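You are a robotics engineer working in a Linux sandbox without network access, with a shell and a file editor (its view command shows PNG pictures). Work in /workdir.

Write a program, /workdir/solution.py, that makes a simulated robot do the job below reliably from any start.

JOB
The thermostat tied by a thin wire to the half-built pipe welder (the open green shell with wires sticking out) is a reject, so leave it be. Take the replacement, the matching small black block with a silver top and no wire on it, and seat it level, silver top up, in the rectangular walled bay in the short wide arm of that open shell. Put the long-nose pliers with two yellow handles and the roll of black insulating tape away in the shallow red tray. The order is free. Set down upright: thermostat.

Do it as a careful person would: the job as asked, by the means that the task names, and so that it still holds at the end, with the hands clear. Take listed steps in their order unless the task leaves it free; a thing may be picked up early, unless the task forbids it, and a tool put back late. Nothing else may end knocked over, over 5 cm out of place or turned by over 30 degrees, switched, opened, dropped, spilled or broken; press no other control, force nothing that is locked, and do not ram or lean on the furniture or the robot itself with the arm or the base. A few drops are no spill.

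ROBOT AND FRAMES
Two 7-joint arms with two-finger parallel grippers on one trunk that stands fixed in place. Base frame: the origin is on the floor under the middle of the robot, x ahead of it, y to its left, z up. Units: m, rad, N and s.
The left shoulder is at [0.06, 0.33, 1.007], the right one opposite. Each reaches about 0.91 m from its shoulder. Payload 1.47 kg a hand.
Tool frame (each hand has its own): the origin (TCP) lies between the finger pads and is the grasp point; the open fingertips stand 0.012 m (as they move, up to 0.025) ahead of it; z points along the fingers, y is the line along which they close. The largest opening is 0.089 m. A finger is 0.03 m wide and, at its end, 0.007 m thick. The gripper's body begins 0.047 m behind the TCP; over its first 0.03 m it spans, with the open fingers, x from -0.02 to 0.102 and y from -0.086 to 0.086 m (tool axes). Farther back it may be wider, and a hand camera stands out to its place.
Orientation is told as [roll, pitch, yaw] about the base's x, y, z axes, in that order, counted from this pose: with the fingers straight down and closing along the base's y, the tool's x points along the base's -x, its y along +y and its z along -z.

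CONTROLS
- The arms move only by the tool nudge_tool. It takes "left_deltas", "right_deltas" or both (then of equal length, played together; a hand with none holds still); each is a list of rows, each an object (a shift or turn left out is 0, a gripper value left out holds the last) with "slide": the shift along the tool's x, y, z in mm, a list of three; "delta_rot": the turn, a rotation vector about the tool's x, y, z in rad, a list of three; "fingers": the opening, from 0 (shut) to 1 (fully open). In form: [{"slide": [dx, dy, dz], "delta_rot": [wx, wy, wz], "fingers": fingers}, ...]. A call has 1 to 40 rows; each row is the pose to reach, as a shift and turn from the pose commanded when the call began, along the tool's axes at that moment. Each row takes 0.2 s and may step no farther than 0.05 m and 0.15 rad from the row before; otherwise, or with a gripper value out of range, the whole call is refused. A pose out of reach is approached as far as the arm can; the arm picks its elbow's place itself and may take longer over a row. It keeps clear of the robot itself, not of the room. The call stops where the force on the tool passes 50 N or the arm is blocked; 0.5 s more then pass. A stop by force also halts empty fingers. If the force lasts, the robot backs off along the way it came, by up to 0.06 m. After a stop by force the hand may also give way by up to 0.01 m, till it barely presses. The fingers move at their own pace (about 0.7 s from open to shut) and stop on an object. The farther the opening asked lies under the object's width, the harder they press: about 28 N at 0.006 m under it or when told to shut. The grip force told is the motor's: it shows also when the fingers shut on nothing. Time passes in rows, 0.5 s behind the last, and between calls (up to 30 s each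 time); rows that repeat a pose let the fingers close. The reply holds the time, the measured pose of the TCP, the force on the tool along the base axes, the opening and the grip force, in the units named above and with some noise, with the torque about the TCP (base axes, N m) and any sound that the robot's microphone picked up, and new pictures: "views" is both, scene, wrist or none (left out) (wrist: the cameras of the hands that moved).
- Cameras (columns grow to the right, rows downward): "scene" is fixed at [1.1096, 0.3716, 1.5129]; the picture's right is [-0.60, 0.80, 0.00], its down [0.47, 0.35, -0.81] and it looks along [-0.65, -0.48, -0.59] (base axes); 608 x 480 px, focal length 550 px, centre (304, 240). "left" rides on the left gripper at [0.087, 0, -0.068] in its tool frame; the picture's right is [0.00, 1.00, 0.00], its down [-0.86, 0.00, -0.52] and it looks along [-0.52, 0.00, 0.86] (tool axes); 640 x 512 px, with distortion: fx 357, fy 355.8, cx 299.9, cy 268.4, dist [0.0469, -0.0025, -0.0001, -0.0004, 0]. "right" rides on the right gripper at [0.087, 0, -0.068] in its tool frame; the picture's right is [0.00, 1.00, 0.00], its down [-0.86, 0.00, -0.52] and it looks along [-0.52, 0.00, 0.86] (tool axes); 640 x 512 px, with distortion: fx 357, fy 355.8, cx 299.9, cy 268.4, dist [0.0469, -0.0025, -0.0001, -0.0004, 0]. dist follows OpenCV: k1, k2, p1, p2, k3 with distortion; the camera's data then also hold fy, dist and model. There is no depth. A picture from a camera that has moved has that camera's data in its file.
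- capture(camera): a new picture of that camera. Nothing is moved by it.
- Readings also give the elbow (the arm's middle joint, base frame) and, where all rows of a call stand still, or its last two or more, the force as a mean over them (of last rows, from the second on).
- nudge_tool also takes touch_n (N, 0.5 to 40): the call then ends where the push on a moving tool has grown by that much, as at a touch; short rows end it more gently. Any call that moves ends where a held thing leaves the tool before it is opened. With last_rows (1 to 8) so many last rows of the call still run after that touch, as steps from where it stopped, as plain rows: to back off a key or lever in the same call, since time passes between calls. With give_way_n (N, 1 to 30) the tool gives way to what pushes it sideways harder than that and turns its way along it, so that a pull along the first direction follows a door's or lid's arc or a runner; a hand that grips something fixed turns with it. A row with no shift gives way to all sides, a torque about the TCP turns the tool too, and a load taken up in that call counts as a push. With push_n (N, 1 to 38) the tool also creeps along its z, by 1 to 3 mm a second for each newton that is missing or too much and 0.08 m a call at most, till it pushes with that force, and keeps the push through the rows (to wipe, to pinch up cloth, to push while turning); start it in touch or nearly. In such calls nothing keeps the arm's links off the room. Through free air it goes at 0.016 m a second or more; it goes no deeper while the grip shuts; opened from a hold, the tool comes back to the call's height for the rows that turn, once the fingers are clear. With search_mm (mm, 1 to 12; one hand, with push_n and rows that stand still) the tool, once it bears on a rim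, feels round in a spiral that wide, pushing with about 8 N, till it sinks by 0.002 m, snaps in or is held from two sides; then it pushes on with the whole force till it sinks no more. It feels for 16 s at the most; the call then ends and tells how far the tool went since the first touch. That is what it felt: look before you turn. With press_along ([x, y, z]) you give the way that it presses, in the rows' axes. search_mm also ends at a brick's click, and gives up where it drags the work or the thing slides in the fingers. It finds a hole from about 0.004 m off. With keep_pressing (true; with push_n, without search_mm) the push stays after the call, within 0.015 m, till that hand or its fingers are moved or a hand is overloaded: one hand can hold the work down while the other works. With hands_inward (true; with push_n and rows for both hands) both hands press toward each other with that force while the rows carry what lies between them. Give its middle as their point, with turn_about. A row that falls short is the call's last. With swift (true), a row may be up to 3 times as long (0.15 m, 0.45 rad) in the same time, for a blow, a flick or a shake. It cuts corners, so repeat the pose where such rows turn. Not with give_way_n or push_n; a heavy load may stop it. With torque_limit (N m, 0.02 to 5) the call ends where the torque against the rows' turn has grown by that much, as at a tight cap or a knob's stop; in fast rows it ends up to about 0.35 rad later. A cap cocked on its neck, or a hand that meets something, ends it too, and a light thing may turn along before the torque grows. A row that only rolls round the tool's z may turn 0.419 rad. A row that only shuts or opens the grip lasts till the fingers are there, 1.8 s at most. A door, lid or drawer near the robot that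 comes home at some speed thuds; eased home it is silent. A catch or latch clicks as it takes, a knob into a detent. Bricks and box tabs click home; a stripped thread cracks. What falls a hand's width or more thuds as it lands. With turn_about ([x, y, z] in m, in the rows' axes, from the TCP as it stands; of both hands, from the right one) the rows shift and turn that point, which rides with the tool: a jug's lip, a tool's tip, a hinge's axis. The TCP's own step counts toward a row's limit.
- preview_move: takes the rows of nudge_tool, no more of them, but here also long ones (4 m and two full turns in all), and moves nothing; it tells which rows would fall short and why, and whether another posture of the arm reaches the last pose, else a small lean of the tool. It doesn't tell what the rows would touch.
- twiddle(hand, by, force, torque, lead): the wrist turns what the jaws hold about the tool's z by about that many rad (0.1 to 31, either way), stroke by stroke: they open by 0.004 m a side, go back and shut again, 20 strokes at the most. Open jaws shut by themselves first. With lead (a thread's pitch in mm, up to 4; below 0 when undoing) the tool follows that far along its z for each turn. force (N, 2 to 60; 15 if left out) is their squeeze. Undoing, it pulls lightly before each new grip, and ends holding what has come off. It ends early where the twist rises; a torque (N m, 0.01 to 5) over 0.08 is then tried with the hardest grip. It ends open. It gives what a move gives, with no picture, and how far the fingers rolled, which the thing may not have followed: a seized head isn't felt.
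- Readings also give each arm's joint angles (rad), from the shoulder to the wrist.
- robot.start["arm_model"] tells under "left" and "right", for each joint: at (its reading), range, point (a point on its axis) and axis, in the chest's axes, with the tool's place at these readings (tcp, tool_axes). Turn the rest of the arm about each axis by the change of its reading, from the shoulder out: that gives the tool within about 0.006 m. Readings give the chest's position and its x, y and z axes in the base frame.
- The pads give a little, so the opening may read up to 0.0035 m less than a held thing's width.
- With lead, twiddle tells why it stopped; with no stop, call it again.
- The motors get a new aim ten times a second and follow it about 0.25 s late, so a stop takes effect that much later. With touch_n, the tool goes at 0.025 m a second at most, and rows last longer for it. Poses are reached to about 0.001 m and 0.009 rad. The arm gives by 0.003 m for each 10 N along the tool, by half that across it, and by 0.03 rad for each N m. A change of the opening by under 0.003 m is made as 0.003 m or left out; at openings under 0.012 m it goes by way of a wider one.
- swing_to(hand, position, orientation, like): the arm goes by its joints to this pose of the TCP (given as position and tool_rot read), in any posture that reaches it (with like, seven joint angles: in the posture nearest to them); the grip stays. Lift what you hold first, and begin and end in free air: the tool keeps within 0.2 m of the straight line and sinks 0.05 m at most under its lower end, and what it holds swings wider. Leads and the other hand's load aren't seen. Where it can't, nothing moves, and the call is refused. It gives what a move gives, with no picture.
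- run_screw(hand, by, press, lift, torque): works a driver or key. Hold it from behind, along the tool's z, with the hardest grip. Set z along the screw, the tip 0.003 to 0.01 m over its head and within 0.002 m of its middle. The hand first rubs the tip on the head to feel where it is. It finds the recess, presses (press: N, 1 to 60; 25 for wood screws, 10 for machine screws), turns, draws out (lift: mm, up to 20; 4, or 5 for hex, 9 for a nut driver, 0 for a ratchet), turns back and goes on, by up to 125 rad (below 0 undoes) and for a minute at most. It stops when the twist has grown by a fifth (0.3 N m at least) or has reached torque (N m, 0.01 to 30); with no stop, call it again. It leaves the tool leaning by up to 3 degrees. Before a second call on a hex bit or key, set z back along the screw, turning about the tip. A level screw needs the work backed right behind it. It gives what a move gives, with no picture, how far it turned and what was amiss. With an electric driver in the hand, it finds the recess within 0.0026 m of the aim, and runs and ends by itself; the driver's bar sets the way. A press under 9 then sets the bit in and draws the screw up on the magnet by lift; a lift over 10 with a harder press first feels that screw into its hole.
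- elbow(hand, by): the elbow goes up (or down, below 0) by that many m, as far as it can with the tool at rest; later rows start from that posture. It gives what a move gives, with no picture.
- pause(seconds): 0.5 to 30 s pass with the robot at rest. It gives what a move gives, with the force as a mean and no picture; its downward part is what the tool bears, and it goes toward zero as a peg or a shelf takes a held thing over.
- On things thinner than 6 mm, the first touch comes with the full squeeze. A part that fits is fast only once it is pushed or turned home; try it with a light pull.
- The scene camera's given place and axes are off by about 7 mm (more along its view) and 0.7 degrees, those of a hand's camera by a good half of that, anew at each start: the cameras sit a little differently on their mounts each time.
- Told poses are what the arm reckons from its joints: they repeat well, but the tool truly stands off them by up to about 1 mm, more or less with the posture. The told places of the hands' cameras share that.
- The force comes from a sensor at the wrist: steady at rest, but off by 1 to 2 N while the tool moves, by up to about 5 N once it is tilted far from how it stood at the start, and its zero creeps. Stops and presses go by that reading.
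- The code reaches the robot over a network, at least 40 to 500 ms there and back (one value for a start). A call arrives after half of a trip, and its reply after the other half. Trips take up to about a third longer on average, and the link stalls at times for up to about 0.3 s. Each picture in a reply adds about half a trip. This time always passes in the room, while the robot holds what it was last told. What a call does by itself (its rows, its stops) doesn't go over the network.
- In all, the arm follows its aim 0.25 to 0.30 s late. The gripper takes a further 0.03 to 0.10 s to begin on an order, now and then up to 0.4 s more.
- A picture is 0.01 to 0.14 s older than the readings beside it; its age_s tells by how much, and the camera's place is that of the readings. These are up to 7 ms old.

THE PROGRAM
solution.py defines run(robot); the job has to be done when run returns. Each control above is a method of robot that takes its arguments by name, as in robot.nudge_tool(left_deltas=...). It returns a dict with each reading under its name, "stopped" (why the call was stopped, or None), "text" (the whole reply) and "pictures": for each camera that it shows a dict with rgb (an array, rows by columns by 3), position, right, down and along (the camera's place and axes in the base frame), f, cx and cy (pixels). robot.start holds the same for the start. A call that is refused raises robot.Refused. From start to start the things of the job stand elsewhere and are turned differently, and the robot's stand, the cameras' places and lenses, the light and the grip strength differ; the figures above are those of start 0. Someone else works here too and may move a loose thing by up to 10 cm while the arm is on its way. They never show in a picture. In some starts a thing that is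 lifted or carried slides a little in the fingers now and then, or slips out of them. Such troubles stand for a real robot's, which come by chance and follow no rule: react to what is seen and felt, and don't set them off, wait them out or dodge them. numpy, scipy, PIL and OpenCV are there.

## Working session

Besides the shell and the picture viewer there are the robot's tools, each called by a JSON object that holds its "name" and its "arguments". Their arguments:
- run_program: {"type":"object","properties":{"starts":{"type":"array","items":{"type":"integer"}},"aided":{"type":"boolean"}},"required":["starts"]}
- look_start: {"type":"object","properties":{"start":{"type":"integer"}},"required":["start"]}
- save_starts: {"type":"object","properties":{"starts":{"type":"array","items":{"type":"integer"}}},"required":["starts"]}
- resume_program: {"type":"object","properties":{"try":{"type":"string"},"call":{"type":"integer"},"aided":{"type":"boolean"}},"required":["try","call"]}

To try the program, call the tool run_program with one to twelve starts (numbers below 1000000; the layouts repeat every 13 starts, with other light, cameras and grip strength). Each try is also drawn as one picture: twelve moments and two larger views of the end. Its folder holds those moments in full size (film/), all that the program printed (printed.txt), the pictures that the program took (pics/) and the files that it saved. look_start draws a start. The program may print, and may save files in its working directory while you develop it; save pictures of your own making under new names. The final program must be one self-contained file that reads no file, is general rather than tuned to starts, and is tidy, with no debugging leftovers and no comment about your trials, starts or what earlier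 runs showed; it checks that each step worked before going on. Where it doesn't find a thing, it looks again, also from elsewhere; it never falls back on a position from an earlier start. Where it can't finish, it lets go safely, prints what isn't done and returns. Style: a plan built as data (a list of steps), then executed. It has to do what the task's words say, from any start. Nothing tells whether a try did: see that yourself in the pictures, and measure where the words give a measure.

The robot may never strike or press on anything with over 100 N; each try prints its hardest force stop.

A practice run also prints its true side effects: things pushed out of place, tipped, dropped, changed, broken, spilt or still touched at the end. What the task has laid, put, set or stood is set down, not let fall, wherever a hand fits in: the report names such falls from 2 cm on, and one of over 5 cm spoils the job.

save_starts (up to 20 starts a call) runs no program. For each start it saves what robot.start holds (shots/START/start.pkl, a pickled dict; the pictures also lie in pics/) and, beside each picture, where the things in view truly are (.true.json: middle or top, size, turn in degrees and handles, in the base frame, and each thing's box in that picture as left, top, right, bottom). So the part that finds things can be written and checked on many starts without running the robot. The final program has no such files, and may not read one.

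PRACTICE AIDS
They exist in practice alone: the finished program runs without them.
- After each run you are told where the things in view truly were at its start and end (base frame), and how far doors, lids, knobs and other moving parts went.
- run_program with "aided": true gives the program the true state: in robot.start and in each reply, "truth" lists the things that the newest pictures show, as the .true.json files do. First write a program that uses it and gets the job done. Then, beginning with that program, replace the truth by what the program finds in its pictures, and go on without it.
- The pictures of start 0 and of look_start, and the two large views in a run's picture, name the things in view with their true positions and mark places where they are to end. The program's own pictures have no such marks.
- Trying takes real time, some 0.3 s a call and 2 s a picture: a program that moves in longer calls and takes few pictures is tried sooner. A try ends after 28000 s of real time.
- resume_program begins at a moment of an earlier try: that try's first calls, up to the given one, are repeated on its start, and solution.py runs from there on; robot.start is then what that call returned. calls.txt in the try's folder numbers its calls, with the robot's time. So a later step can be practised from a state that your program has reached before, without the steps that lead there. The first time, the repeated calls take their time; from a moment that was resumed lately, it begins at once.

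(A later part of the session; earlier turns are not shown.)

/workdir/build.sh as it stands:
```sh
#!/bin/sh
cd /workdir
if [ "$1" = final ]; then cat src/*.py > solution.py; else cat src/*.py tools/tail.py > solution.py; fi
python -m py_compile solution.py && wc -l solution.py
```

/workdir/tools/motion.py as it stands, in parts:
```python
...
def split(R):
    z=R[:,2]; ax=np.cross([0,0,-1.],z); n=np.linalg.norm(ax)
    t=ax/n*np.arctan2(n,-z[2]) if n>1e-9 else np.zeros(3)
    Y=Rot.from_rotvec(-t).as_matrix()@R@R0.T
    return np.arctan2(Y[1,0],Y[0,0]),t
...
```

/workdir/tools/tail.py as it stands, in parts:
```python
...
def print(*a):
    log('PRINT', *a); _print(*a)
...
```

```bash
cd /workdir && ./build.sh
```

```text
1812 solution.py
```

{"name": "resume_program", "arguments": {"try": "runs/047_start507", "call": 0, "aided": true}}

```text
refused: call: 1 to 106 in that try
```

{"name": "run_program", "arguments": {"starts": [507], "aided": true}}

```text
start 507: the program ran to its end; ended at 284 s after 98 calls; force stops 0; side effects: none; picture: runs/048_start507/film.png
truly, at the start (base frame, m): spare thermostat middle [0.547, -0.009, 0.815], turned 158.0 degrees; thermostat bay of the half-built welder top [0.532, 0.179, 0.802], turned -73.0 degrees; long-nose pliers middle [0.569, -0.096, 0.805], turned -162.0 degrees; thermostat tray middle [0.74, -0.25, 0.822], turned -75.0 degrees; insulating tape middle [0.558, -0.48, 0.809], turned -174.0 degrees; finished welder flex middle [0.656, -0.392, 0.808]; long-nose pliers moving arm middle [0.549, -0.125, 0.805], turned to 0.0 degrees (shut 0.0, open -14.0); cord brown core middle [0.561, 0.157, 0.822]; short red lamp lead middle [0.564, 0.197, 0.826]; black lamp link middle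 [0.555, 0.181, 0.813]; short lead sleeve middle [0.569, 0.205, 0.829], turned -23.0 degrees; half-built pipe welder middle [0.539, 0.172, 0.82], turned -73.0 degrees; long red lamp lead middle [0.602, 0.166, 0.825]; cord blue core middle [0.609, 0.148, 0.822]; rubber band middle [0.541, 0.245, 0.822]; splice sleeve middle [0.618, 0.163, 0.826], turned -23.0 degrees
truly, at the end (base frame, m): spare thermostat middle [0.531, 0.179, 0.817], turned 104.0 degrees; thermostat bay of the half-built welder top [0.532, 0.179, 0.802], turned -73.0 degrees; long-nose pliers middle [0.73, -0.23, 0.81], turned -137.0 degrees; thermostat tray middle [0.74, -0.251, 0.817], turned -73.0 degrees; insulating tape middle [0.784, -0.252, 0.816], turned 156.0 degrees; bubble wrap middle [0.544, 0.447, 0.813], its own corners [[0.548, 0.401, 0.819], [0.512, 0.469, 0.822], [0.505, 0.464, 0.808], [0.542, 0.401, 0.808]], 39% lying open; wrapped heating plate middle [0.545, 0.454, 0.811], turned 118.0 degrees; steel stand foot middle [0.572, 0.373, 0.809], turned -63.0 degrees; taped sheet of dot stickers middle [0.487, 0.36, 0.768], its own corners [[0.477, 0.38, 0.748], [0.477, 0.34, 0.748], [0.498, 0.34, 0.788], [0.498, 0.38, 0.788]], 53% lying open; flat heat sink middle [0.6, 0.485, 0.808], turned 45.0 degrees; bubble wrap middle [0.538, 0.272, 0.82], its own corners [[0.542, 0.319, 0.817], [0.562, 0.245, 0.827], [0.58, 0.233, 0.826], [0.55, 0.315, 0.809]], 44% lying open; flat heat sink middle [0.618, 0.408, 0.808], turned 36.0 degrees; bare heating plate middle [0.565, 0.6, 0.809], turned -4.0 degrees; smoothing paddle middle [0.616, 0.424, 0.82], turned 44.0 degrees; wide sleeve middle [0.593, 0.344, 0.801], turned -33.0 degrees; rubber band middle [0.541, 0.245, 0.822]
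truly, parts that move: long-nose pliers moving arm turns from 0 (shut) to -14 (open) degrees: 0 at the start, -14 to 0 on the way, 0 at the end; finished welder dial turns from 0 (shut) to 240 (open) degrees: 0 at the start, 0 to 0 on the way, 0 at the end
seat the spare thermostat in the shell's bay: the left arm stopped in row 6 (left hand): the held thing left the tool; the commanded pose is now the measured one; looking again
put the long-nose pliers in the red tray: the right arm stopped in row 9 (right hand): the held thing left the tool; the commanded pose is now the measured one; looking again
done: seat the spare thermostat in the shell's bay
done: put the insulating tape in the red tray
done: put the long-nose pliers in the red tray
done: leave the red tray where it stood
```

```bash
cd /workdir && cat > solution.py <<'E'
def run(robot):
    print("\n".join(l for l in robot.start["text"].split("\n") if not l.startswith(("left", "chest")))[:900])
E
python - <<'E'
from PIL import Image
ims=[Image.open(f'/workdir/runs/047_start507/pics/{n}_right.png').convert('RGB').resize((480,384)) for n in ('079','080','087','088','095','096','097','098')]
W=Image.new('RGB',(1920,768))
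for i,im in enumerate(ims): W.paste(im,(480*(i%4),384*(i//4)))
W.save('/workdir/view/a.png')
E
```

```text
(no output)
```

{"name": "resume_program", "arguments": {"try": "runs/047_start507", "call": 69}}

```text
start 507: the program ran to its end; ended at 204 s after 0 calls; force stops 1, the hardest at 50 N; side effects: nose pliers is still touched; nose pliers arm is still touched; picture: runs/049_start507/film.png
truly, at the start (base frame, m): spare thermostat middle [0.547, -0.009, 0.815], turned 158.0 degrees; thermostat bay of the half-built welder top [0.532, 0.179, 0.802], turned -73.0 degrees; long-nose pliers middle [0.569, -0.096, 0.805], turned -162.0 degrees; thermostat tray middle [0.74, -0.25, 0.822], turned -75.0 degrees; insulating tape middle [0.558, -0.48, 0.809], turned -174.0 degrees; finished welder flex middle [0.656, -0.392, 0.808]; long-nose pliers moving arm middle [0.549, -0.125, 0.805], turned to 0.0 degrees (shut 0.0, open -14.0); cord brown core middle [0.561, 0.157, 0.822]; short red lamp lead middle [0.564, 0.197, 0.826]; black lamp link middle [0.555, 0.181, 0.813]; short lead sleeve middle [0.569, 0.205, 0.829], turned -23.0 degrees; half-built pipe welder middle [0.539, 0.172, 0.82], turned -73.0 degrees; long red lamp lead middle [0.602, 0.166, 0.825]; cord blue core middle [0.609, 0.148, 0.822]; rubber band middle [0.541, 0.245, 0.822]; splice sleeve middle [0.618, 0.163, 0.826], turned -23.0 degrees
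truly, at the end (base frame, m): spare thermostat middle [0.531, 0.179, 0.817], turned 103.0 degrees; thermostat bay of the half-built welder top [0.532, 0.179, 0.802], turned -73.0 degrees; long-nose pliers middle [0.576, -0.103, 0.823], turned -163.0 degrees; thermostat tray middle [0.74, -0.25, 0.819], turned -74.0 degrees; insulating tape middle [0.772, -0.223, 0.816], turned -110.0 degrees; long-nose pliers moving arm middle [0.549, -0.112, 0.81], turned to -9.4 degrees (shut 0.0, open -14.0); cord grommet middle [0.623, 0.057, 0.809], turned -78.0 degrees; wide sleeve middle [0.706, -0.034, 0.801], turned -60.0 degrees; wide sleeve middle [0.724, -0.023, 0.801], turned -40.0 degrees; half-built welder flex middle [0.741, -0.071, 0.804]; wide sleeve middle [0.638, 0.078, 0.801], turned -137.0 degrees; wide sleeve middle [0.7, 0.029, 0.801], turned -103.0 degrees; wide sleeve middle [0.718, 0.012, 0.802], turned -26.0 degrees; wide sleeve middle [0.734, -0.012, 0.801], turned 4.0 degrees; wide sleeve middle [0.733, -0.002, 0.802], turned 8.0 degrees; wide sleeve middle [0.726, 0.015, 0.801], turned -23.0 degrees
truly, parts that move: long-nose pliers moving arm turns from 0 (shut) to -14 (open) degrees: 0 at the start, -14 to 0 on the way, -9.4 at the end; finished welder dial turns from 0 (shut) to 240 (open) degrees: 0 at the start, 0 to 0 on the way, 0 at the end
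time: 204.0
right_position: [0.5361, -0.1158, 0.8354]
right_tool_rot: [0.0, 0.126, -2.845]
right_wrist_force: [0.2, 1.0, 0.3]
right_wrist_torque: [-0.1, -0.01, -0.01]
right_gripper_width: 0.0092
right_gripper_force: 28.0
right_joint angles: [0.991, 0.328, -0.578, 2.131, 0.272, 0.627, -0.061]
right_elbow: [0.1579, -0.2319, 1.2699]
right joints allow a turn about the tool's z of: [3.665, -3.142]
stops so far: 1, the hardest at 50 N
stopped in row 3 (right hand): the force on the tool changed by as much as was asked; the commanded pose now lies on the row's line, as far along as the tool got
```

View /workdir/view/a.png

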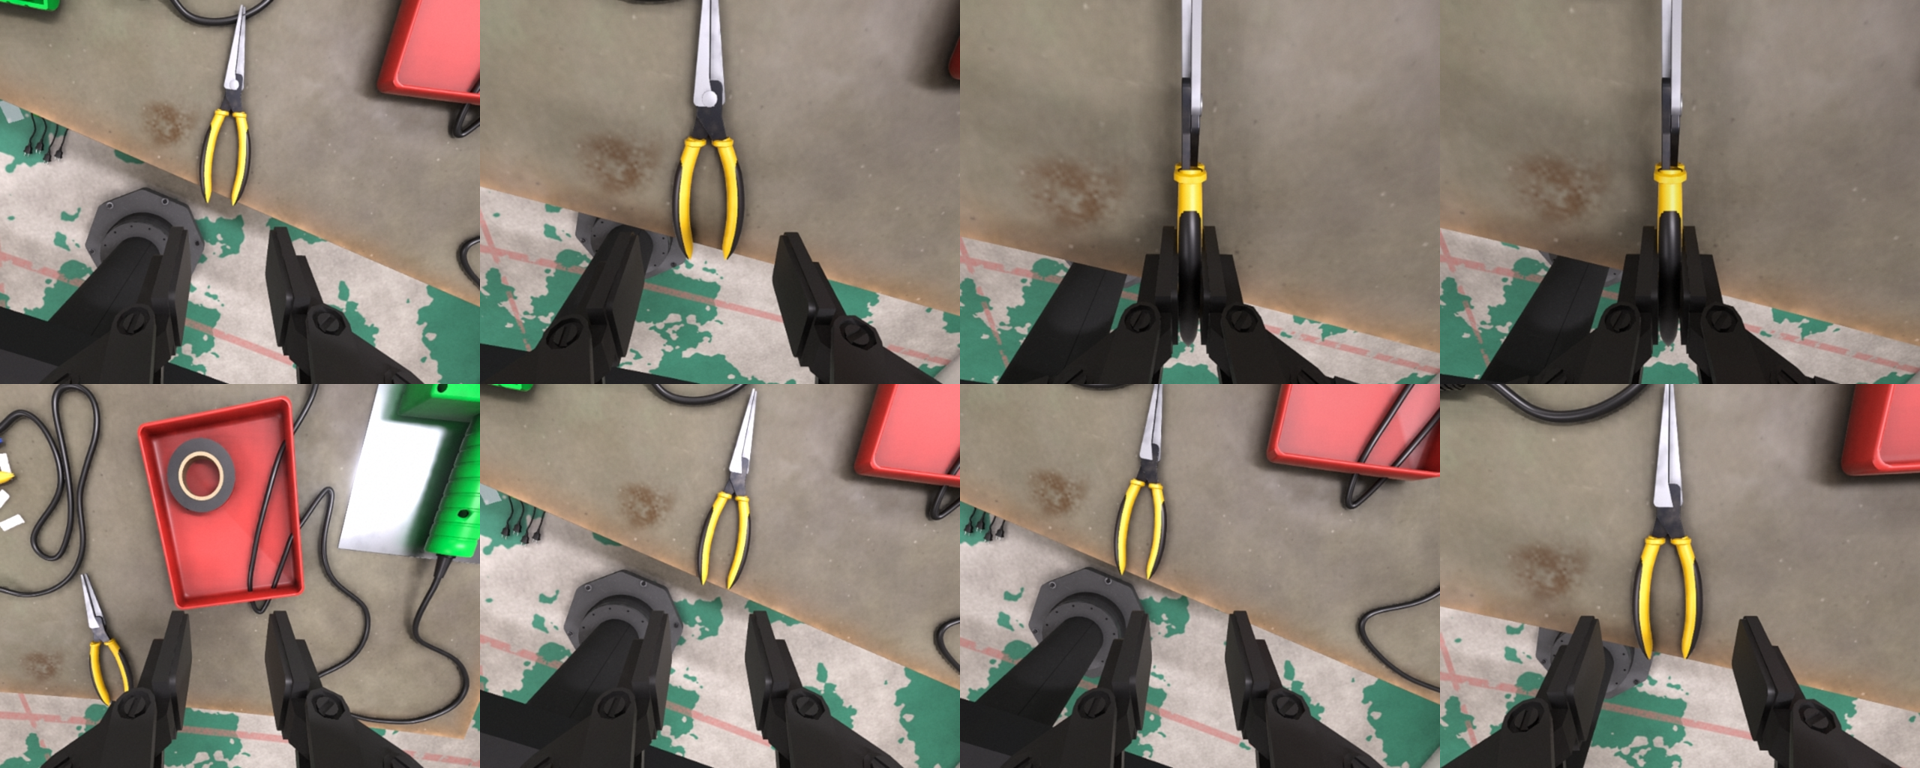

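{"name": "resume_program", "arguments": {"try": "runs/047_start507", "call": 65}}

```text
start 507: the program ran to its end; ended at 199 s after 0 calls; force stops 1, the hardest at 50 N; side effects: nose pliers is still touched; nose pliers arm is still touched; picture: runs/050_start507/film.png
truly, at the start (base frame, m): spare thermostat middle [0.547, -0.009, 0.815], turned 158.0 degrees; thermostat bay of the half-built welder top [0.532, 0.179, 0.802], turned -73.0 degrees; long-nose pliers middle [0.569, -0.096, 0.805], turned -162.0 degrees; thermostat tray middle [0.74, -0.25, 0.822], turned -75.0 degrees; insulating tape middle [0.558, -0.48, 0.809], turned -174.0 degrees; finished welder flex middle [0.656, -0.392, 0.808]; long-nose pliers moving arm middle [0.549, -0.125, 0.805], turned to 0.0 degrees (shut 0.0, open -14.0); cord brown core middle [0.561, 0.157, 0.822]; short red lamp lead middle [0.564, 0.197, 0.826]; black lamp link middle [0.555, 0.181, 0.813]; short lead sleeve middle [0.569, 0.205, 0.829], turned -23.0 degrees; half-built pipe welder middle [0.539, 0.172, 0.82], turned -73.0 degrees; long red lamp lead middle [0.602, 0.166, 0.825]; cord blue core middle [0.609, 0.148, 0.822]; rubber band middle [0.541, 0.245, 0.822]; splice sleeve middle [0.618, 0.163, 0.826], turned -23.0 degrees
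truly, at the end (base frame, m): spare thermostat middle [0.531, 0.179, 0.817], turned 103.0 degrees; thermostat bay of the half-built welder top [0.532, 0.179, 0.802], turned -73.0 degrees; long-nose pliers middle [0.576, -0.104, 0.829], turned -163.0 degrees; thermostat tray middle [0.74, -0.25, 0.819], turned -74.0 degrees; insulating tape middle [0.772, -0.223, 0.816], turned -110.0 degrees; long-nose pliers moving arm middle [0.548, -0.113, 0.816], turned to -9.4 degrees (shut 0.0, open -14.0); cord grommet middle [0.623, 0.057, 0.809], turned -78.0 degrees; wide sleeve middle [0.706, -0.034, 0.801], turned -60.0 degrees; wide sleeve middle [0.724, -0.023, 0.801], turned -40.0 degrees; half-built welder flex middle [0.741, -0.071, 0.804]; wide sleeve middle [0.638, 0.078, 0.801], turned -137.0 degrees; wide sleeve middle [0.7, 0.029, 0.801], turned -103.0 degrees; wide sleeve middle [0.718, 0.012, 0.802], turned -26.0 degrees; wide sleeve middle [0.734, -0.012, 0.801], turned 4.0 degrees; wide sleeve middle [0.733, -0.002, 0.802], turned 8.0 degrees; wide sleeve middle [0.726, 0.015, 0.801], turned -23.0 degrees
truly, parts that move: long-nose pliers moving arm turns from 0 (shut) to -14 (open) degrees: 0 at the start, -14 to 0 on the way, -9.4 at the end; finished welder dial turns from 0 (shut) to 240 (open) degrees: 0 at the start, 0 to 0 on the way, 0 at the end
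time: 198.9
right_position: [0.5347, -0.1161, 0.8415]
right_tool_rot: [0.0, 0.126, -2.843]
right_wrist_force: [-0.4, 0.4, -1.9]
right_wrist_torque: [-0.05, -0.03, -0.02]
right_gripper_width: 0.0092
right_gripper_force: 27.9
right_joint angles: [1.005, 0.312, -0.592, 2.133, 0.26, 0.639, -0.052]
right_elbow: [0.1549, -0.2349, 1.2719]
right joints allow a turn about the tool's z of: [3.665, -3.142]
stops so far: 1, the hardest at 50 N
stopped in row 3 (right hand): the held thing left the tool; the commanded pose is now the measured one
```

{"name": "resume_program", "arguments": {"try": "runs/047_start507", "call": 68}}

```text
start 507: the program ran to its end; ended at 203 s after 0 calls; force stops 0; side effects: nose pliers is still touched; nose pliers arm is still touched; picture: runs/051_start507/film.png
truly, at the start (base frame, m): spare thermostat middle [0.547, -0.009, 0.815], turned 158.0 degrees; thermostat bay of the half-built welder top [0.532, 0.179, 0.802], turned -73.0 degrees; long-nose pliers middle [0.569, -0.096, 0.805], turned -162.0 degrees; thermostat tray middle [0.74, -0.25, 0.822], turned -75.0 degrees; insulating tape middle [0.558, -0.48, 0.809], turned -174.0 degrees; finished welder flex middle [0.656, -0.392, 0.808]; long-nose pliers moving arm middle [0.549, -0.125, 0.805], turned to 0.0 degrees (shut 0.0, open -14.0); cord brown core middle [0.561, 0.157, 0.822]; short red lamp lead middle [0.564, 0.197, 0.826]; black lamp link middle [0.555, 0.181, 0.813]; short lead sleeve middle [0.569, 0.205, 0.829], turned -23.0 degrees; half-built pipe welder middle [0.539, 0.172, 0.82], turned -73.0 degrees; long red lamp lead middle [0.602, 0.166, 0.825]; cord blue core middle [0.609, 0.148, 0.822]; rubber band middle [0.541,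 0.245, 0.822]; splice sleeve middle [0.618, 0.163, 0.826], turned -23.0 degrees
truly, at the end (base frame, m): spare thermostat middle [0.531, 0.179, 0.817], turned 103.0 degrees; thermostat bay of the half-built welder top [0.532, 0.179, 0.802], turned -73.0 degrees; long-nose pliers middle [0.576, -0.103, 0.823], turned -163.0 degrees; thermostat tray middle [0.74, -0.25, 0.819], turned -74.0 degrees; insulating tape middle [0.772, -0.223, 0.816], turned -110.0 degrees; long-nose pliers moving arm middle [0.549, -0.112, 0.81], turned to -9.4 degrees (shut 0.0, open -14.0); cord grommet middle [0.623, 0.057, 0.809], turned -78.0 degrees; wide sleeve middle [0.706, -0.034, 0.801], turned -60.0 degrees; wide sleeve middle [0.724, -0.023, 0.801], turned -40.0 degrees; half-built welder flex middle [0.741, -0.071, 0.804]; wide sleeve middle [0.7, 0.029, 0.801], turned -103.0 degrees; wide sleeve middle [0.718, 0.012, 0.802], turned -26.0 degrees; wide sleeve middle [0.689, 0.057, 0.801], turned -33.0 degrees; wide sleeve middle [0.758, -0.034, 0.801], turned 9.0 degrees; wide sleeve middle [0.727, 0.026, 0.801], turned -23.0 degrees; wide sleeve middle [0.718, 0.039, 0.801], turned -22.0 degrees
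truly, parts that move: long-nose pliers moving arm turns from 0 (shut) to -14 (open) degrees: 0 at the start, -9.4 to 0 on the way, -9.4 at the end
time: 202.7
right_position: [0.5358, -0.1158, 0.8354]
right_tool_rot: [0.0, 0.126, -2.845]
right_wrist_force: [0.2, 1.5, -0.3]
right_wrist_torque: [-0.15, 0.01, -0.01]
right_gripper_width: 0.0092
right_gripper_force: 28.0
right_joint angles: [0.993, 0.326, -0.579, 2.131, 0.272, 0.625, -0.061]
right_elbow: [0.1579, -0.2319, 1.2699]
right joints allow a turn about the tool's z of: [3.665, -3.142]
stops so far: 1, the hardest at 50 N
```

```bash
cd /workdir && cat solution.py && ls -la tools/final_v8.py && ls runs | tail -4
```

```text
def run(robot):
    print("\n".join(l for l in robot.start["text"].split("\n") if not l.startswith(("left", "chest")))[:900])
-rw-r--r-- 1 agent agent 90154 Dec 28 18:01 tools/final_v8.py
048_start507
049_start507
050_start507
051_start507
```

{"name": "resume_program", "arguments": {"try": "runs/047_start507", "call": 46}}

```text
start 507: the program ran to its end; ended at 160 s after 0 calls; force stops 0; side effects: tape is still touched; picture: runs/052_start507/film.png
truly, at the start (base frame, m): spare thermostat middle [0.547, -0.009, 0.815], turned 158.0 degrees; thermostat bay of the half-built welder top [0.532, 0.179, 0.802], turned -73.0 degrees; long-nose pliers middle [0.569, -0.096, 0.805], turned -162.0 degrees; thermostat tray middle [0.74, -0.25, 0.822], turned -75.0 degrees; insulating tape middle [0.558, -0.48, 0.809], turned -174.0 degrees; finished welder flex middle [0.656, -0.392, 0.808]; long-nose pliers moving arm middle [0.549, -0.125, 0.805], turned to 0.0 degrees (shut 0.0, open -14.0); cord brown core middle [0.561, 0.157, 0.822]; short red lamp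 lead middle [0.564, 0.197, 0.826]; black lamp link middle [0.555, 0.181, 0.813]; short lead sleeve middle [0.569, 0.205, 0.829], turned -23.0 degrees; half-built pipe welder middle [0.539, 0.172, 0.82], turned -73.0 degrees; long red lamp lead middle [0.602, 0.166, 0.825]; cord blue core middle [0.609, 0.148, 0.822]; rubber band middle [0.541, 0.245, 0.822]; splice sleeve middle [0.618, 0.163, 0.826], turned -23.0 degrees
truly, at the end (base frame, m): spare thermostat middle [0.531, 0.179, 0.817], turned 103.0 degrees; thermostat bay of the half-built welder top [0.532, 0.179, 0.802], turned -73.0 degrees; long-nose pliers middle [0.569, -0.096, 0.805], turned -162.0 degrees; thermostat tray middle [0.74, -0.25, 0.819], turned -74.0 degrees; insulating tape middle [0.772, -0.223, 0.818], turned -110.0 degrees; finished welder plug middle [0.89, -0.318, 0.81], turned 80.0 degrees; long brass bolt middle [0.86, -0.097, 0.806], turned 64.0 degrees; half-built welder flex middle [0.741, -0.07, 0.804]; long brass bolt middle [0.874, -0.104, 0.802], turned -23.0 degrees; long brass bolt middle [0.878, -0.104, 0.805], turned 71.0 degrees; long brass bolt middle [0.867, -0.096, 0.813], turned 132.0 degrees; long brass bolt middle [0.869, -0.095, 0.806], turned 64.0 degrees; long brass bolt middle [0.867, -0.096, 0.802], turned -24.0 degrees; long brass bolt middle [0.863, -0.084, 0.812], turned -67.0 degrees; long brass bolt middle [0.875, -0.089, 0.81], turned 118.0 degrees; long brass bolt middle [0.86, -0.08, 0.806], turned -133.0 degrees
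truly, parts that move: long-nose pliers moving arm turns from 0 (shut) to -14 (open) degrees: 0 at the start, 0 to 0 on the way, 0 at the end; finished welder dial turns from 0 (shut) to 240 (open) degrees: 0 at the start, 0 to 0 on the way, 0 at the end
time: 160.0
right_position: [0.7692, -0.2257, 0.8332]
right_tool_rot: [0.054, 0.199, -2.084]
right_wrist_force: [0.0, 0.0, -0.2]
right_wrist_torque: [0.0, 0.01, 0.0]
right_gripper_width: 0.0612
right_gripper_force: 26.9
right_joint angles: [0.328, 0.934, -0.372, 1.124, 0.508, 1.007, -1.18]
right_elbow: [0.3169, -0.2629, 1.1419]
right joints allow a turn about the tool's z of: [4.363, -2.269]
```

{"name": "resume_program", "arguments": {"try": "runs/047_start507", "call": 64}}

```text
start 507: the program ran to its end; ended at 198 s after 0 calls; force stops 1, the hardest at 50 N; side effects: nose pliers is still touched; nose pliers arm is still touched; picture: runs/053_start507/film.png
truly, at the start (base frame, m): spare thermostat middle [0.547, -0.009, 0.815], turned 158.0 degrees; thermostat bay of the half-built welder top [0.532, 0.179, 0.802], turned -73.0 degrees; long-nose pliers middle [0.569, -0.096, 0.805], turned -162.0 degrees; thermostat tray middle [0.74, -0.25, 0.822], turned -75.0 degrees; insulating tape middle [0.558, -0.48, 0.809], turned -174.0 degrees; finished welder flex middle [0.656, -0.392, 0.808]; long-nose pliers moving arm middle [0.549, -0.125, 0.805], turned to 0.0 degrees (shut 0.0, open -14.0); cord brown core middle [0.561, 0.157, 0.822]; short red lamp lead middle [0.564, 0.197, 0.826]; black lamp link middle [0.555, 0.181, 0.813]; short lead sleeve middle [0.569, 0.205, 0.829], turned -23.0 degrees; half-built pipe welder middle [0.539, 0.172, 0.82], turned -73.0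 degrees; long red lamp lead middle [0.602, 0.166, 0.825]; cord blue core middle [0.609, 0.148, 0.822]; rubber band middle [0.541, 0.245, 0.822]; splice sleeve middle [0.618, 0.163, 0.826], turned -23.0 degrees
truly, at the end (base frame, m): spare thermostat middle [0.531, 0.179, 0.817], turned 103.0 degrees; thermostat bay of the half-built welder top [0.532, 0.179, 0.802], turned -73.0 degrees; long-nose pliers middle [0.573, -0.102, 0.812], turned -158.0 degrees; thermostat tray middle [0.74, -0.25, 0.819], turned -74.0 degrees; insulating tape middle [0.772, -0.223, 0.816], turned -110.0 degrees; long-nose pliers moving arm middle [0.548, -0.119, 0.807], turned to -14.0 degrees (shut 0.0, open -14.0); cord grommet middle [0.623, 0.057, 0.809], turned -78.0 degrees; wide sleeve middle [0.706, -0.034, 0.801], turned -60.0 degrees; wide sleeve middle [0.724, -0.023, 0.801], turned -40.0 degrees; half-built welder flex middle [0.741, -0.071, 0.804]; wide sleeve middle [0.7, 0.029, 0.801], turned -103.0 degrees; wide sleeve middle [0.718, 0.012, 0.802], turned -26.0 degrees; wide sleeve middle [0.689, 0.057, 0.801], turned -33.0 degrees; wide sleeve middle [0.758, -0.034, 0.801], turned 9.0 degrees; wide sleeve middle [0.727, 0.026, 0.801], turned -23.0 degrees; wide sleeve middle [0.718, 0.039, 0.801], turned -22.0 degrees
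truly, parts that move: long-nose pliers moving arm turns from 0 (shut) to -14 (open) degrees: 0 at the start, -14 to 0 on the way, -14 at the end
time: 197.7
right_position: [0.5353, -0.1167, 0.827]
right_tool_rot: [-0.002, 0.124, -2.841]
right_wrist_force: [-0.7, -0.1, 1.4]
right_mean force: [-0.85, -0.76, 2.92]
right_wrist_torque: [-0.08, 0.0, -0.03]
right_gripper_width: 0.03
right_gripper_force: 15.0
right_joint angles: [0.99, 0.346, -0.574, 2.136, 0.297, 0.609, -0.082]
right_elbow: [0.161, -0.2279, 1.2681]
right joints allow a turn about the tool's z of: [3.665, -3.316]
heard: thud
stops so far: 1, the hardest at 50 N
stopped in row 1 (right hand): the force on the tool passed its limit at 50 N (the readings are from after the stop); the commanded pose is now the measured one
```

{"name": "resume_program", "arguments": {"try": "runs/047_start507", "call": 62}}

```text
start 507: the program ran to its end; ended at 196 s after 0 calls; force stops 0; side effects: none; picture: runs/054_start507/film.png
truly, at the start (base frame, m): spare thermostat middle [0.547, -0.009, 0.815], turned 158.0 degrees; thermostat bay of the half-built welder top [0.532, 0.179, 0.802], turned -73.0 degrees; long-nose pliers middle [0.569, -0.096, 0.805], turned -162.0 degrees; thermostat tray middle [0.74, -0.25, 0.822], turned -75.0 degrees; insulating tape middle [0.558, -0.48, 0.809], turned -174.0 degrees; finished welder flex middle [0.656, -0.392, 0.808]; long-nose pliers moving arm middle [0.549, -0.125, 0.805], turned to 0.0 degrees (shut 0.0, open -14.0); cord brown core middle [0.561, 0.157, 0.822]; short red lamp lead middle [0.564, 0.197, 0.826]; black lamp link middle [0.555, 0.181, 0.813]; short lead sleeve middle [0.569, 0.205, 0.829], turned -23.0 degrees; half-built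 pipe welder middle [0.539, 0.172, 0.82], turned -73.0 degrees; long red lamp lead middle [0.602, 0.166, 0.825]; cord blue core middle [0.609, 0.148, 0.822]; rubber band middle [0.541, 0.245, 0.822]; splice sleeve middle [0.618, 0.163, 0.826], turned -23.0 degrees
truly, at the end (base frame, m): spare thermostat middle [0.531, 0.179, 0.817], turned 103.0 degrees; thermostat bay of the half-built welder top [0.532, 0.179, 0.802], turned -73.0 degrees; long-nose pliers middle [0.569, -0.096, 0.805], turned -162.0 degrees; thermostat tray middle [0.74, -0.25, 0.819], turned -74.0 degrees; insulating tape middle [0.772, -0.223, 0.816], turned -110.0 degrees; long-nose pliers moving arm middle [0.549, -0.125, 0.805], turned to 0.0 degrees (shut 0.0, open -14.0); cord grommet middle [0.621, 0.057, 0.808], turned -78.0 degrees; wide sleeve middle [0.706, -0.034, 0.801], turned -60.0 degrees; wide sleeve middle [0.724, -0.023, 0.801], turned -40.0 degrees; half-built welder flex middle [0.741, -0.07, 0.804]; wide sleeve middle [0.637, 0.078, 0.801], turned -137.0 degrees; wide sleeve middle [0.7, 0.029, 0.801], turned -103.0 degrees; wide sleeve middle [0.718, 0.012, 0.802], turned -26.0 degrees; wide sleeve middle [0.689, 0.057, 0.801], turned -33.0 degrees; wide sleeve middle [0.758, -0.034, 0.801], turned 9.0 degrees; wide sleeve middle [0.727, 0.026, 0.801], turned -23.0 degrees
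truly, parts that move: long-nose pliers moving arm turns from 0 (shut) to -14 (open) degrees: 0 at the start, 0 to 0 on the way, 0 at the end
time: 195.7
right_position: [0.5345, -0.1157, 0.8223]
right_tool_rot: [0.0, 0.117, -2.841]
right_wrist_force: [0.7, 0.5, 1.0]
right_wrist_torque: [-0.08, 0.1, -0.01]
right_gripper_width: 0.0612
right_gripper_force: 0.2
right_joint angles: [0.988, 0.358, -0.571, 2.133, 0.304, 0.607, -0.086]
right_elbow: [0.1629, -0.2249, 1.2659]
right joints allow a turn about the tool's z of: [3.665, -3.316]
stopped in row 5 (right hand): the force on the tool changed by as much as was asked; the commanded pose now lies on the row's line, as far along as the tool got
```

{"name": "resume_program", "arguments": {"try": "runs/047_start507", "call": 63}}

```text
start 507: the program ran to its end; ended at 197 s after 0 calls; force stops 0; side effects: none; picture: runs/055_start507/film.png
truly, at the start (base frame, m): spare thermostat middle [0.547, -0.009, 0.815], turned 158.0 degrees; thermostat bay of the half-built welder top [0.532, 0.179, 0.802], turned -73.0 degrees; long-nose pliers middle [0.569, -0.096, 0.805], turned -162.0 degrees; thermostat tray middle [0.74, -0.25, 0.822], turned -75.0 degrees; insulating tape middle [0.558, -0.48, 0.809], turned -174.0 degrees; finished welder flex middle [0.656, -0.392, 0.808]; long-nose pliers moving arm middle [0.549, -0.125, 0.805], turned to 0.0 degrees (shut 0.0, open -14.0); cord brown core middle [0.561, 0.157, 0.822]; short red lamp lead middle [0.564, 0.197, 0.826]; black lamp link middle [0.555, 0.181, 0.813]; short lead sleeve middle [0.569, 0.205, 0.829], turned -23.0 degrees; half-built pipe welder middle [0.539, 0.172, 0.82], turned -73.0 degrees; long red lamp lead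 middle [0.602, 0.166, 0.825]; cord blue core middle [0.609, 0.148, 0.822]; rubber band middle [0.541, 0.245, 0.822]; splice sleeve middle [0.618, 0.163, 0.826], turned -23.0 degrees
truly, at the end (base frame, m): spare thermostat middle [0.531, 0.179, 0.817], turned 103.0 degrees; thermostat bay of the half-built welder top [0.532, 0.179, 0.802], turned -73.0 degrees; long-nose pliers middle [0.569, -0.096, 0.805], turned -162.0 degrees; thermostat tray middle [0.74, -0.25, 0.819], turned -74.0 degrees; insulating tape middle [0.772, -0.223, 0.816], turned -110.0 degrees; long-nose pliers moving arm middle [0.549, -0.125, 0.805], turned to 0.0 degrees (shut 0.0, open -14.0); cord grommet middle [0.621, 0.057, 0.808], turned -78.0 degrees; wide sleeve middle [0.706, -0.034, 0.801], turned -60.0 degrees; wide sleeve middle [0.724, -0.023, 0.801], turned -40.0 degrees; half-built welder flex middle [0.741, -0.07, 0.804]; wide sleeve middle [0.637, 0.078, 0.801], turned -137.0 degrees; wide sleeve middle [0.7, 0.029, 0.801], turned -103.0 degrees; wide sleeve middle [0.718, 0.012, 0.802], turned -26.0 degrees; wide sleeve middle [0.689, 0.057, 0.801], turned -33.0 degrees; wide sleeve middle [0.758, -0.034, 0.801], turned 9.0 degrees; wide sleeve middle [0.727, 0.026, 0.801], turned -23.0 degrees
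truly, parts that move: long-nose pliers moving arm turns from 0 (shut) to -14 (open) degrees: 0 at the start, 0 to 0 on the way, 0 at the end
time: 196.6
right_position: [0.5344, -0.1157, 0.8243]
right_tool_rot: [0.0, 0.117, -2.841]
right_wrist_force: [0.3, 0.4, 0.0]
right_wrist_torque: [-0.04, 0.03, -0.02]
right_gripper_width: 0.0612
right_gripper_force: 0.0
right_joint angles: [0.99, 0.353, -0.572, 2.133, 0.3, 0.613, -0.082]
right_elbow: [0.1619, -0.2259, 1.2669]
right joints allow a turn about the tool's z of: [3.665, -3.316]
```

```bash
cd /workdir && grep -n -A6 'def fingertip' src/*.py; awk '/PLAN pair of pliers/{f=1} f{print} /PRINT|SET DOWN/{f=0}' runs/048_start507/log.txt | cut -c1-250 | head -40
```

```text
src/20_views.py:12:def fingertip(opening):
src/20_views.py-13-    """How far the fingertips stand ahead of the TCP; they ride on swinging links."""
src/20_views.py-14-    return np.sqrt(0.055 ** 2 - (opening / 2 - 0.009) ** 2) - 0.030
src/20_views.py-15-
src/20_views.py-16-
src/20_views.py-17-def sample(image, pixels):
src/20_views.py-18-    """A picture's values at a two-dimensional array of pixels."""
PLAN pair of pliers right Tray cost 6.1 pads [-55.    0.    4.5] open 61 lean -0>-1 tilt 0>2 start [596.2 -95.9 800.    0.   17.6] place [ 753.1 -226.2  803.9    2.5   43.7] gaps pick 79.4 place 12.0 body 2.2 4.8s
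  #53 176.8 nudge r n=5 [0.5435, -0.1127, 0.8793] w 0.0612 0.1 F [-0.1, 0.1, 0.0] q [1.0, 0.4, -0.6, 1.9, 0.3, 0.9, -0.1] el 1.267  PIC 
    refit pair of pliers support 0.79 moved [ 0.4 -0.9 -0.  -0.4  0.8 -6.1] TRUE [0.569, -0.096, 0.805] yaw -162.0 tilt 0 [0.596, -0.096, 0.801]
  #54 178.1 nudge r n=2 [0.5443, -0.1135, 0.8545] w 0.0612 0.1 F [0.4, 0.4, 0.4] q [1.0, 0.4, -0.6, 1.9, 0.3, 0.9, -0.1] el 1.26   
  #55 180.0 nudge r n=6 [0.5444, -0.1129, 0.8241] w 0.0612 0.2 F [-0.1, 0.7, 0.1] q [1.0, 0.5, -0.6, 2.0, 0.3, 0.8, -0.1] el 1.2509 touch  
  #56 181.8 nudge r n=6 [0.5444, -0.1125, 0.8209] w 0.0612 0.2 F [-0.1, 0.5, 1.0] q [1.0, 0.5, -0.6, 2.0, 0.3, 0.8, -0.1] el 1.2501 touch  stopped in row 6 (right hand): the force on the tool changed by as much as was asked; the commanded pose now l
  #57 182.8 nudge r n=1 [0.5439, -0.1127, 0.8231] w 0.0612 0.0 F [0.1, 0.4, 0.2] q [1.0, 0.5, -0.6, 2.0, 0.3, 0.8, -0.1] el 1.2512   
  #58 184.7 nudge r n=1 [0.5442, -0.1122, 0.8251] w 0.0324 27.1 F [0.0, 2.3, 3.7] q [1.0, 0.4, -0.6, 2.0, 0.3, 0.8, -0.1] el 1.252    heard: thud
  #59 186.9 nudge r n=7 [0.5442, -0.1132, 0.8691] w 0.0324 27.2 F [-0.1, 0.8, -1.8] q [1.0, 0.4, -0.6, 1.9, 0.3, 0.9, -0.1] el 1.2642  PIC 
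    held pair of pliers support 0.70 moved [ -0.    0.2  -0.8   0.2  -3.8 -35.5] at [596.9 -98.6 842.9   0.1  15.3] 0.1s TRUE [0.571, -0.1, 0.851] yaw -158.0 tilt 3 [0.599, -0.098, 0.847]
  #60 189.5 nudge r n=14 [0.6436, -0.2004, 0.872] w 0.0 22.5 F [0.3, 0.5, -0.3] q [0.6, 0.6, -0.5, 1.6, 0.3, 1.0, -0.6] el 1.2261  PIC stopped in row 9 (right hand): the held thing left the tool; the commanded pose is now the measured one heard: thud
PRINT put the long-nose pliers in the red tray: the right arm stopped in row 9 (right hand): the held thing left the tool; the commanded pose is now the measured one; looking again
PLAN pair of pliers right Tray cost 8.3 pads [-62.    0.    4.5] open 53 lean 7>6 tilt 0>2 start [ 678.3 -142.6  799.9    0.1   26.2] place [ 754.1 -223.8  803.9    2.4   41.7] gaps pick 5.2 place 16.4 body 3.0 3.4s
  #65 205.4 nudge r n=5 [0.6176, -0.1723, 0.8805] w 0.0528 0.1 F [-0.4, 0.6, 0.4] q [0.8, 0.4, -0.6, 1.8, 0.3, 0.8, -0.4] el 1.255  PIC 
    refit pair of pliers support 0.80 moved [-0.1 -0.1 -0.  -0.2 -0.2  0.5] TRUE [0.651, -0.147, 0.805] yaw -154.0 tilt 0 [0.678, -0.142, 0.8]
  #66 206.7 nudge r n=2 [0.6198, -0.171, 0.8565] w 0.0528 0.1 F [0.3, 0.3, -0.4] q [0.7, 0.5, -0.5, 1.8, 0.4, 0.8, -0.4] el 1.247   
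  #67 208.9 nudge r n=7 [0.6204, -0.1709, 0.8259] w 0.0528 0.0 F [0.2, 0.5, 0.0] q [0.7, 0.5, -0.5, 1.9, 0.4, 0.7, -0.4] el 1.237 touch  
  #68 210.5 nudge r n=6 [0.6205, -0.1711, 0.824] w 0.0528 0.0 F [0.2, 0.5, 0.9] q [0.7, 0.5, -0.5, 1.9, 0.4, 0.7, -0.4] el 1.237 touch  stopped in row 5 (right hand): the force on the tool changed by as much as was asked; the commanded pose now l
  #69 211.7 nudge r n=1 [0.6198, -0.1717, 0.8254] w 0.0528 0.1 F [0.3, 0.7, -0.4] q [0.7, 0.5, -0.5, 1.9, 0.4, 0.7, -0.4] el 1.238   
  #70 213.5 nudge r n=1 [0.6206, -0.172, 0.8263] w 0.032 27.4 F [-0.3, -0.8, 4.3] q [0.7, 0.5, -0.5, 1.9, 0.4, 0.7, -0.4] el 1.238    heard: thud
  #71 215.8 nudge r n=7 [0.62, -0.1717, 0.8727] w 0.032 27.9 F [-0.2, 0.6, -1.9] q [0.7, 0.4, -0.5, 1.8, 0.3, 0.8, -0.4] el 1.253  PIC 
    held pair of pliers support 0.73 moved [-0.2 -0.1 -1.   0.2  1.5  2.8] at [ 677.8 -143.2  845.2    0.    26.4] 0.1s TRUE [0.654, -0.149, 0.851] yaw -147.0 tilt 0 [0.68, -0.142, 0.846]
  #72 218.6 nudge r n=9 [0.7056, -0.2637, 0.8764] w 0.032 27.8 F [-0.4, 0.8, -1.6] q [0.4, 0.7, -0.4, 1.5, 0.4, 1.0, -0.8] el 1.2101  PIC 
    held pair of pliers support 0.73 moved [-0.2 -0.  -0.3  0.1  5.   3.1] at [ 754.1 -222.1  847.3    2.4   41.8] 0.1s TRUE [0.733, -0.234, 0.854] yaw -131.0 tilt 2 [0.756, -0.22, 0.849]
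    refit tray support 0.96 moved [-0.5  0.4  0.2 -0.1  7.  -0.3] TRUE [0.739, -0.252, 0.818] yaw -75.0 tilt 3 [0.8, 0.836]
    PLACE moved [-0.6 -0.2  0.  -6.2  3.1 -0.3]
  #73 221.3 nudge r n=9 [0.7047, -0.2651, 0.8437] w 0.032 27.6 F [0.0, 0.4, -1.5] q [0.4, 0.7, -0.4, 1.5, 0.4, 0.9, -0.9] el 1.201 touch  
  #74 223.8 nudge r n=8 [0.7056, -0.2653, 0.836] w 0.032 27.1 F [0.1, 0.8, 1.4] q [0.4, 0.7, -0.4, 1.5, 0.4, 0.9, -0.9] el 1.1981 touch  stopped in row 8 (right hand): the force on the tool changed by as much as was asked; the commanded pose now l
SET DOWN pair of pliers off [ 0.5 -0.   2.9 -4.5 -3.2  1.2] tips 4.0
```

```bash
cd /workdir && cp tools/final_v8.py solution.py; grep -l 'passed its limit' runs/*/log.txt | wc -l; grep -H 'passed its limit' runs/*/log.txt | cut -c1-260 | sed 's/ q \[.*\] el [0-9.]*//' ; echo; echo pliers grips:; grep -h -E 'n=1 .* w 0\.0(29|3[0-5])[0-9]* 2[0-9]' runs/*/log.txt | wc -l; grep -H 'passed its limit' runs/*/printed.txt | cut -c1-250 | head
```

```text
1
runs/009_start3/log.txt:  #107 226.8 nudge r n=1 [0.5767, -0.0667, 0.8356] w 0.0 22.6 F [-0.9, -0.7, 1.6]   stopped in row 1 (right hand): the force on the tool passed its limit at 50 N (the readings are from af

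pliers grips:
251
runs/053_start507/printed.txt:stopped in row 1 (right hand): the force on the tool passed its limit at 50 N (the readings are from after the stop); the commanded pose is now the measured one
```

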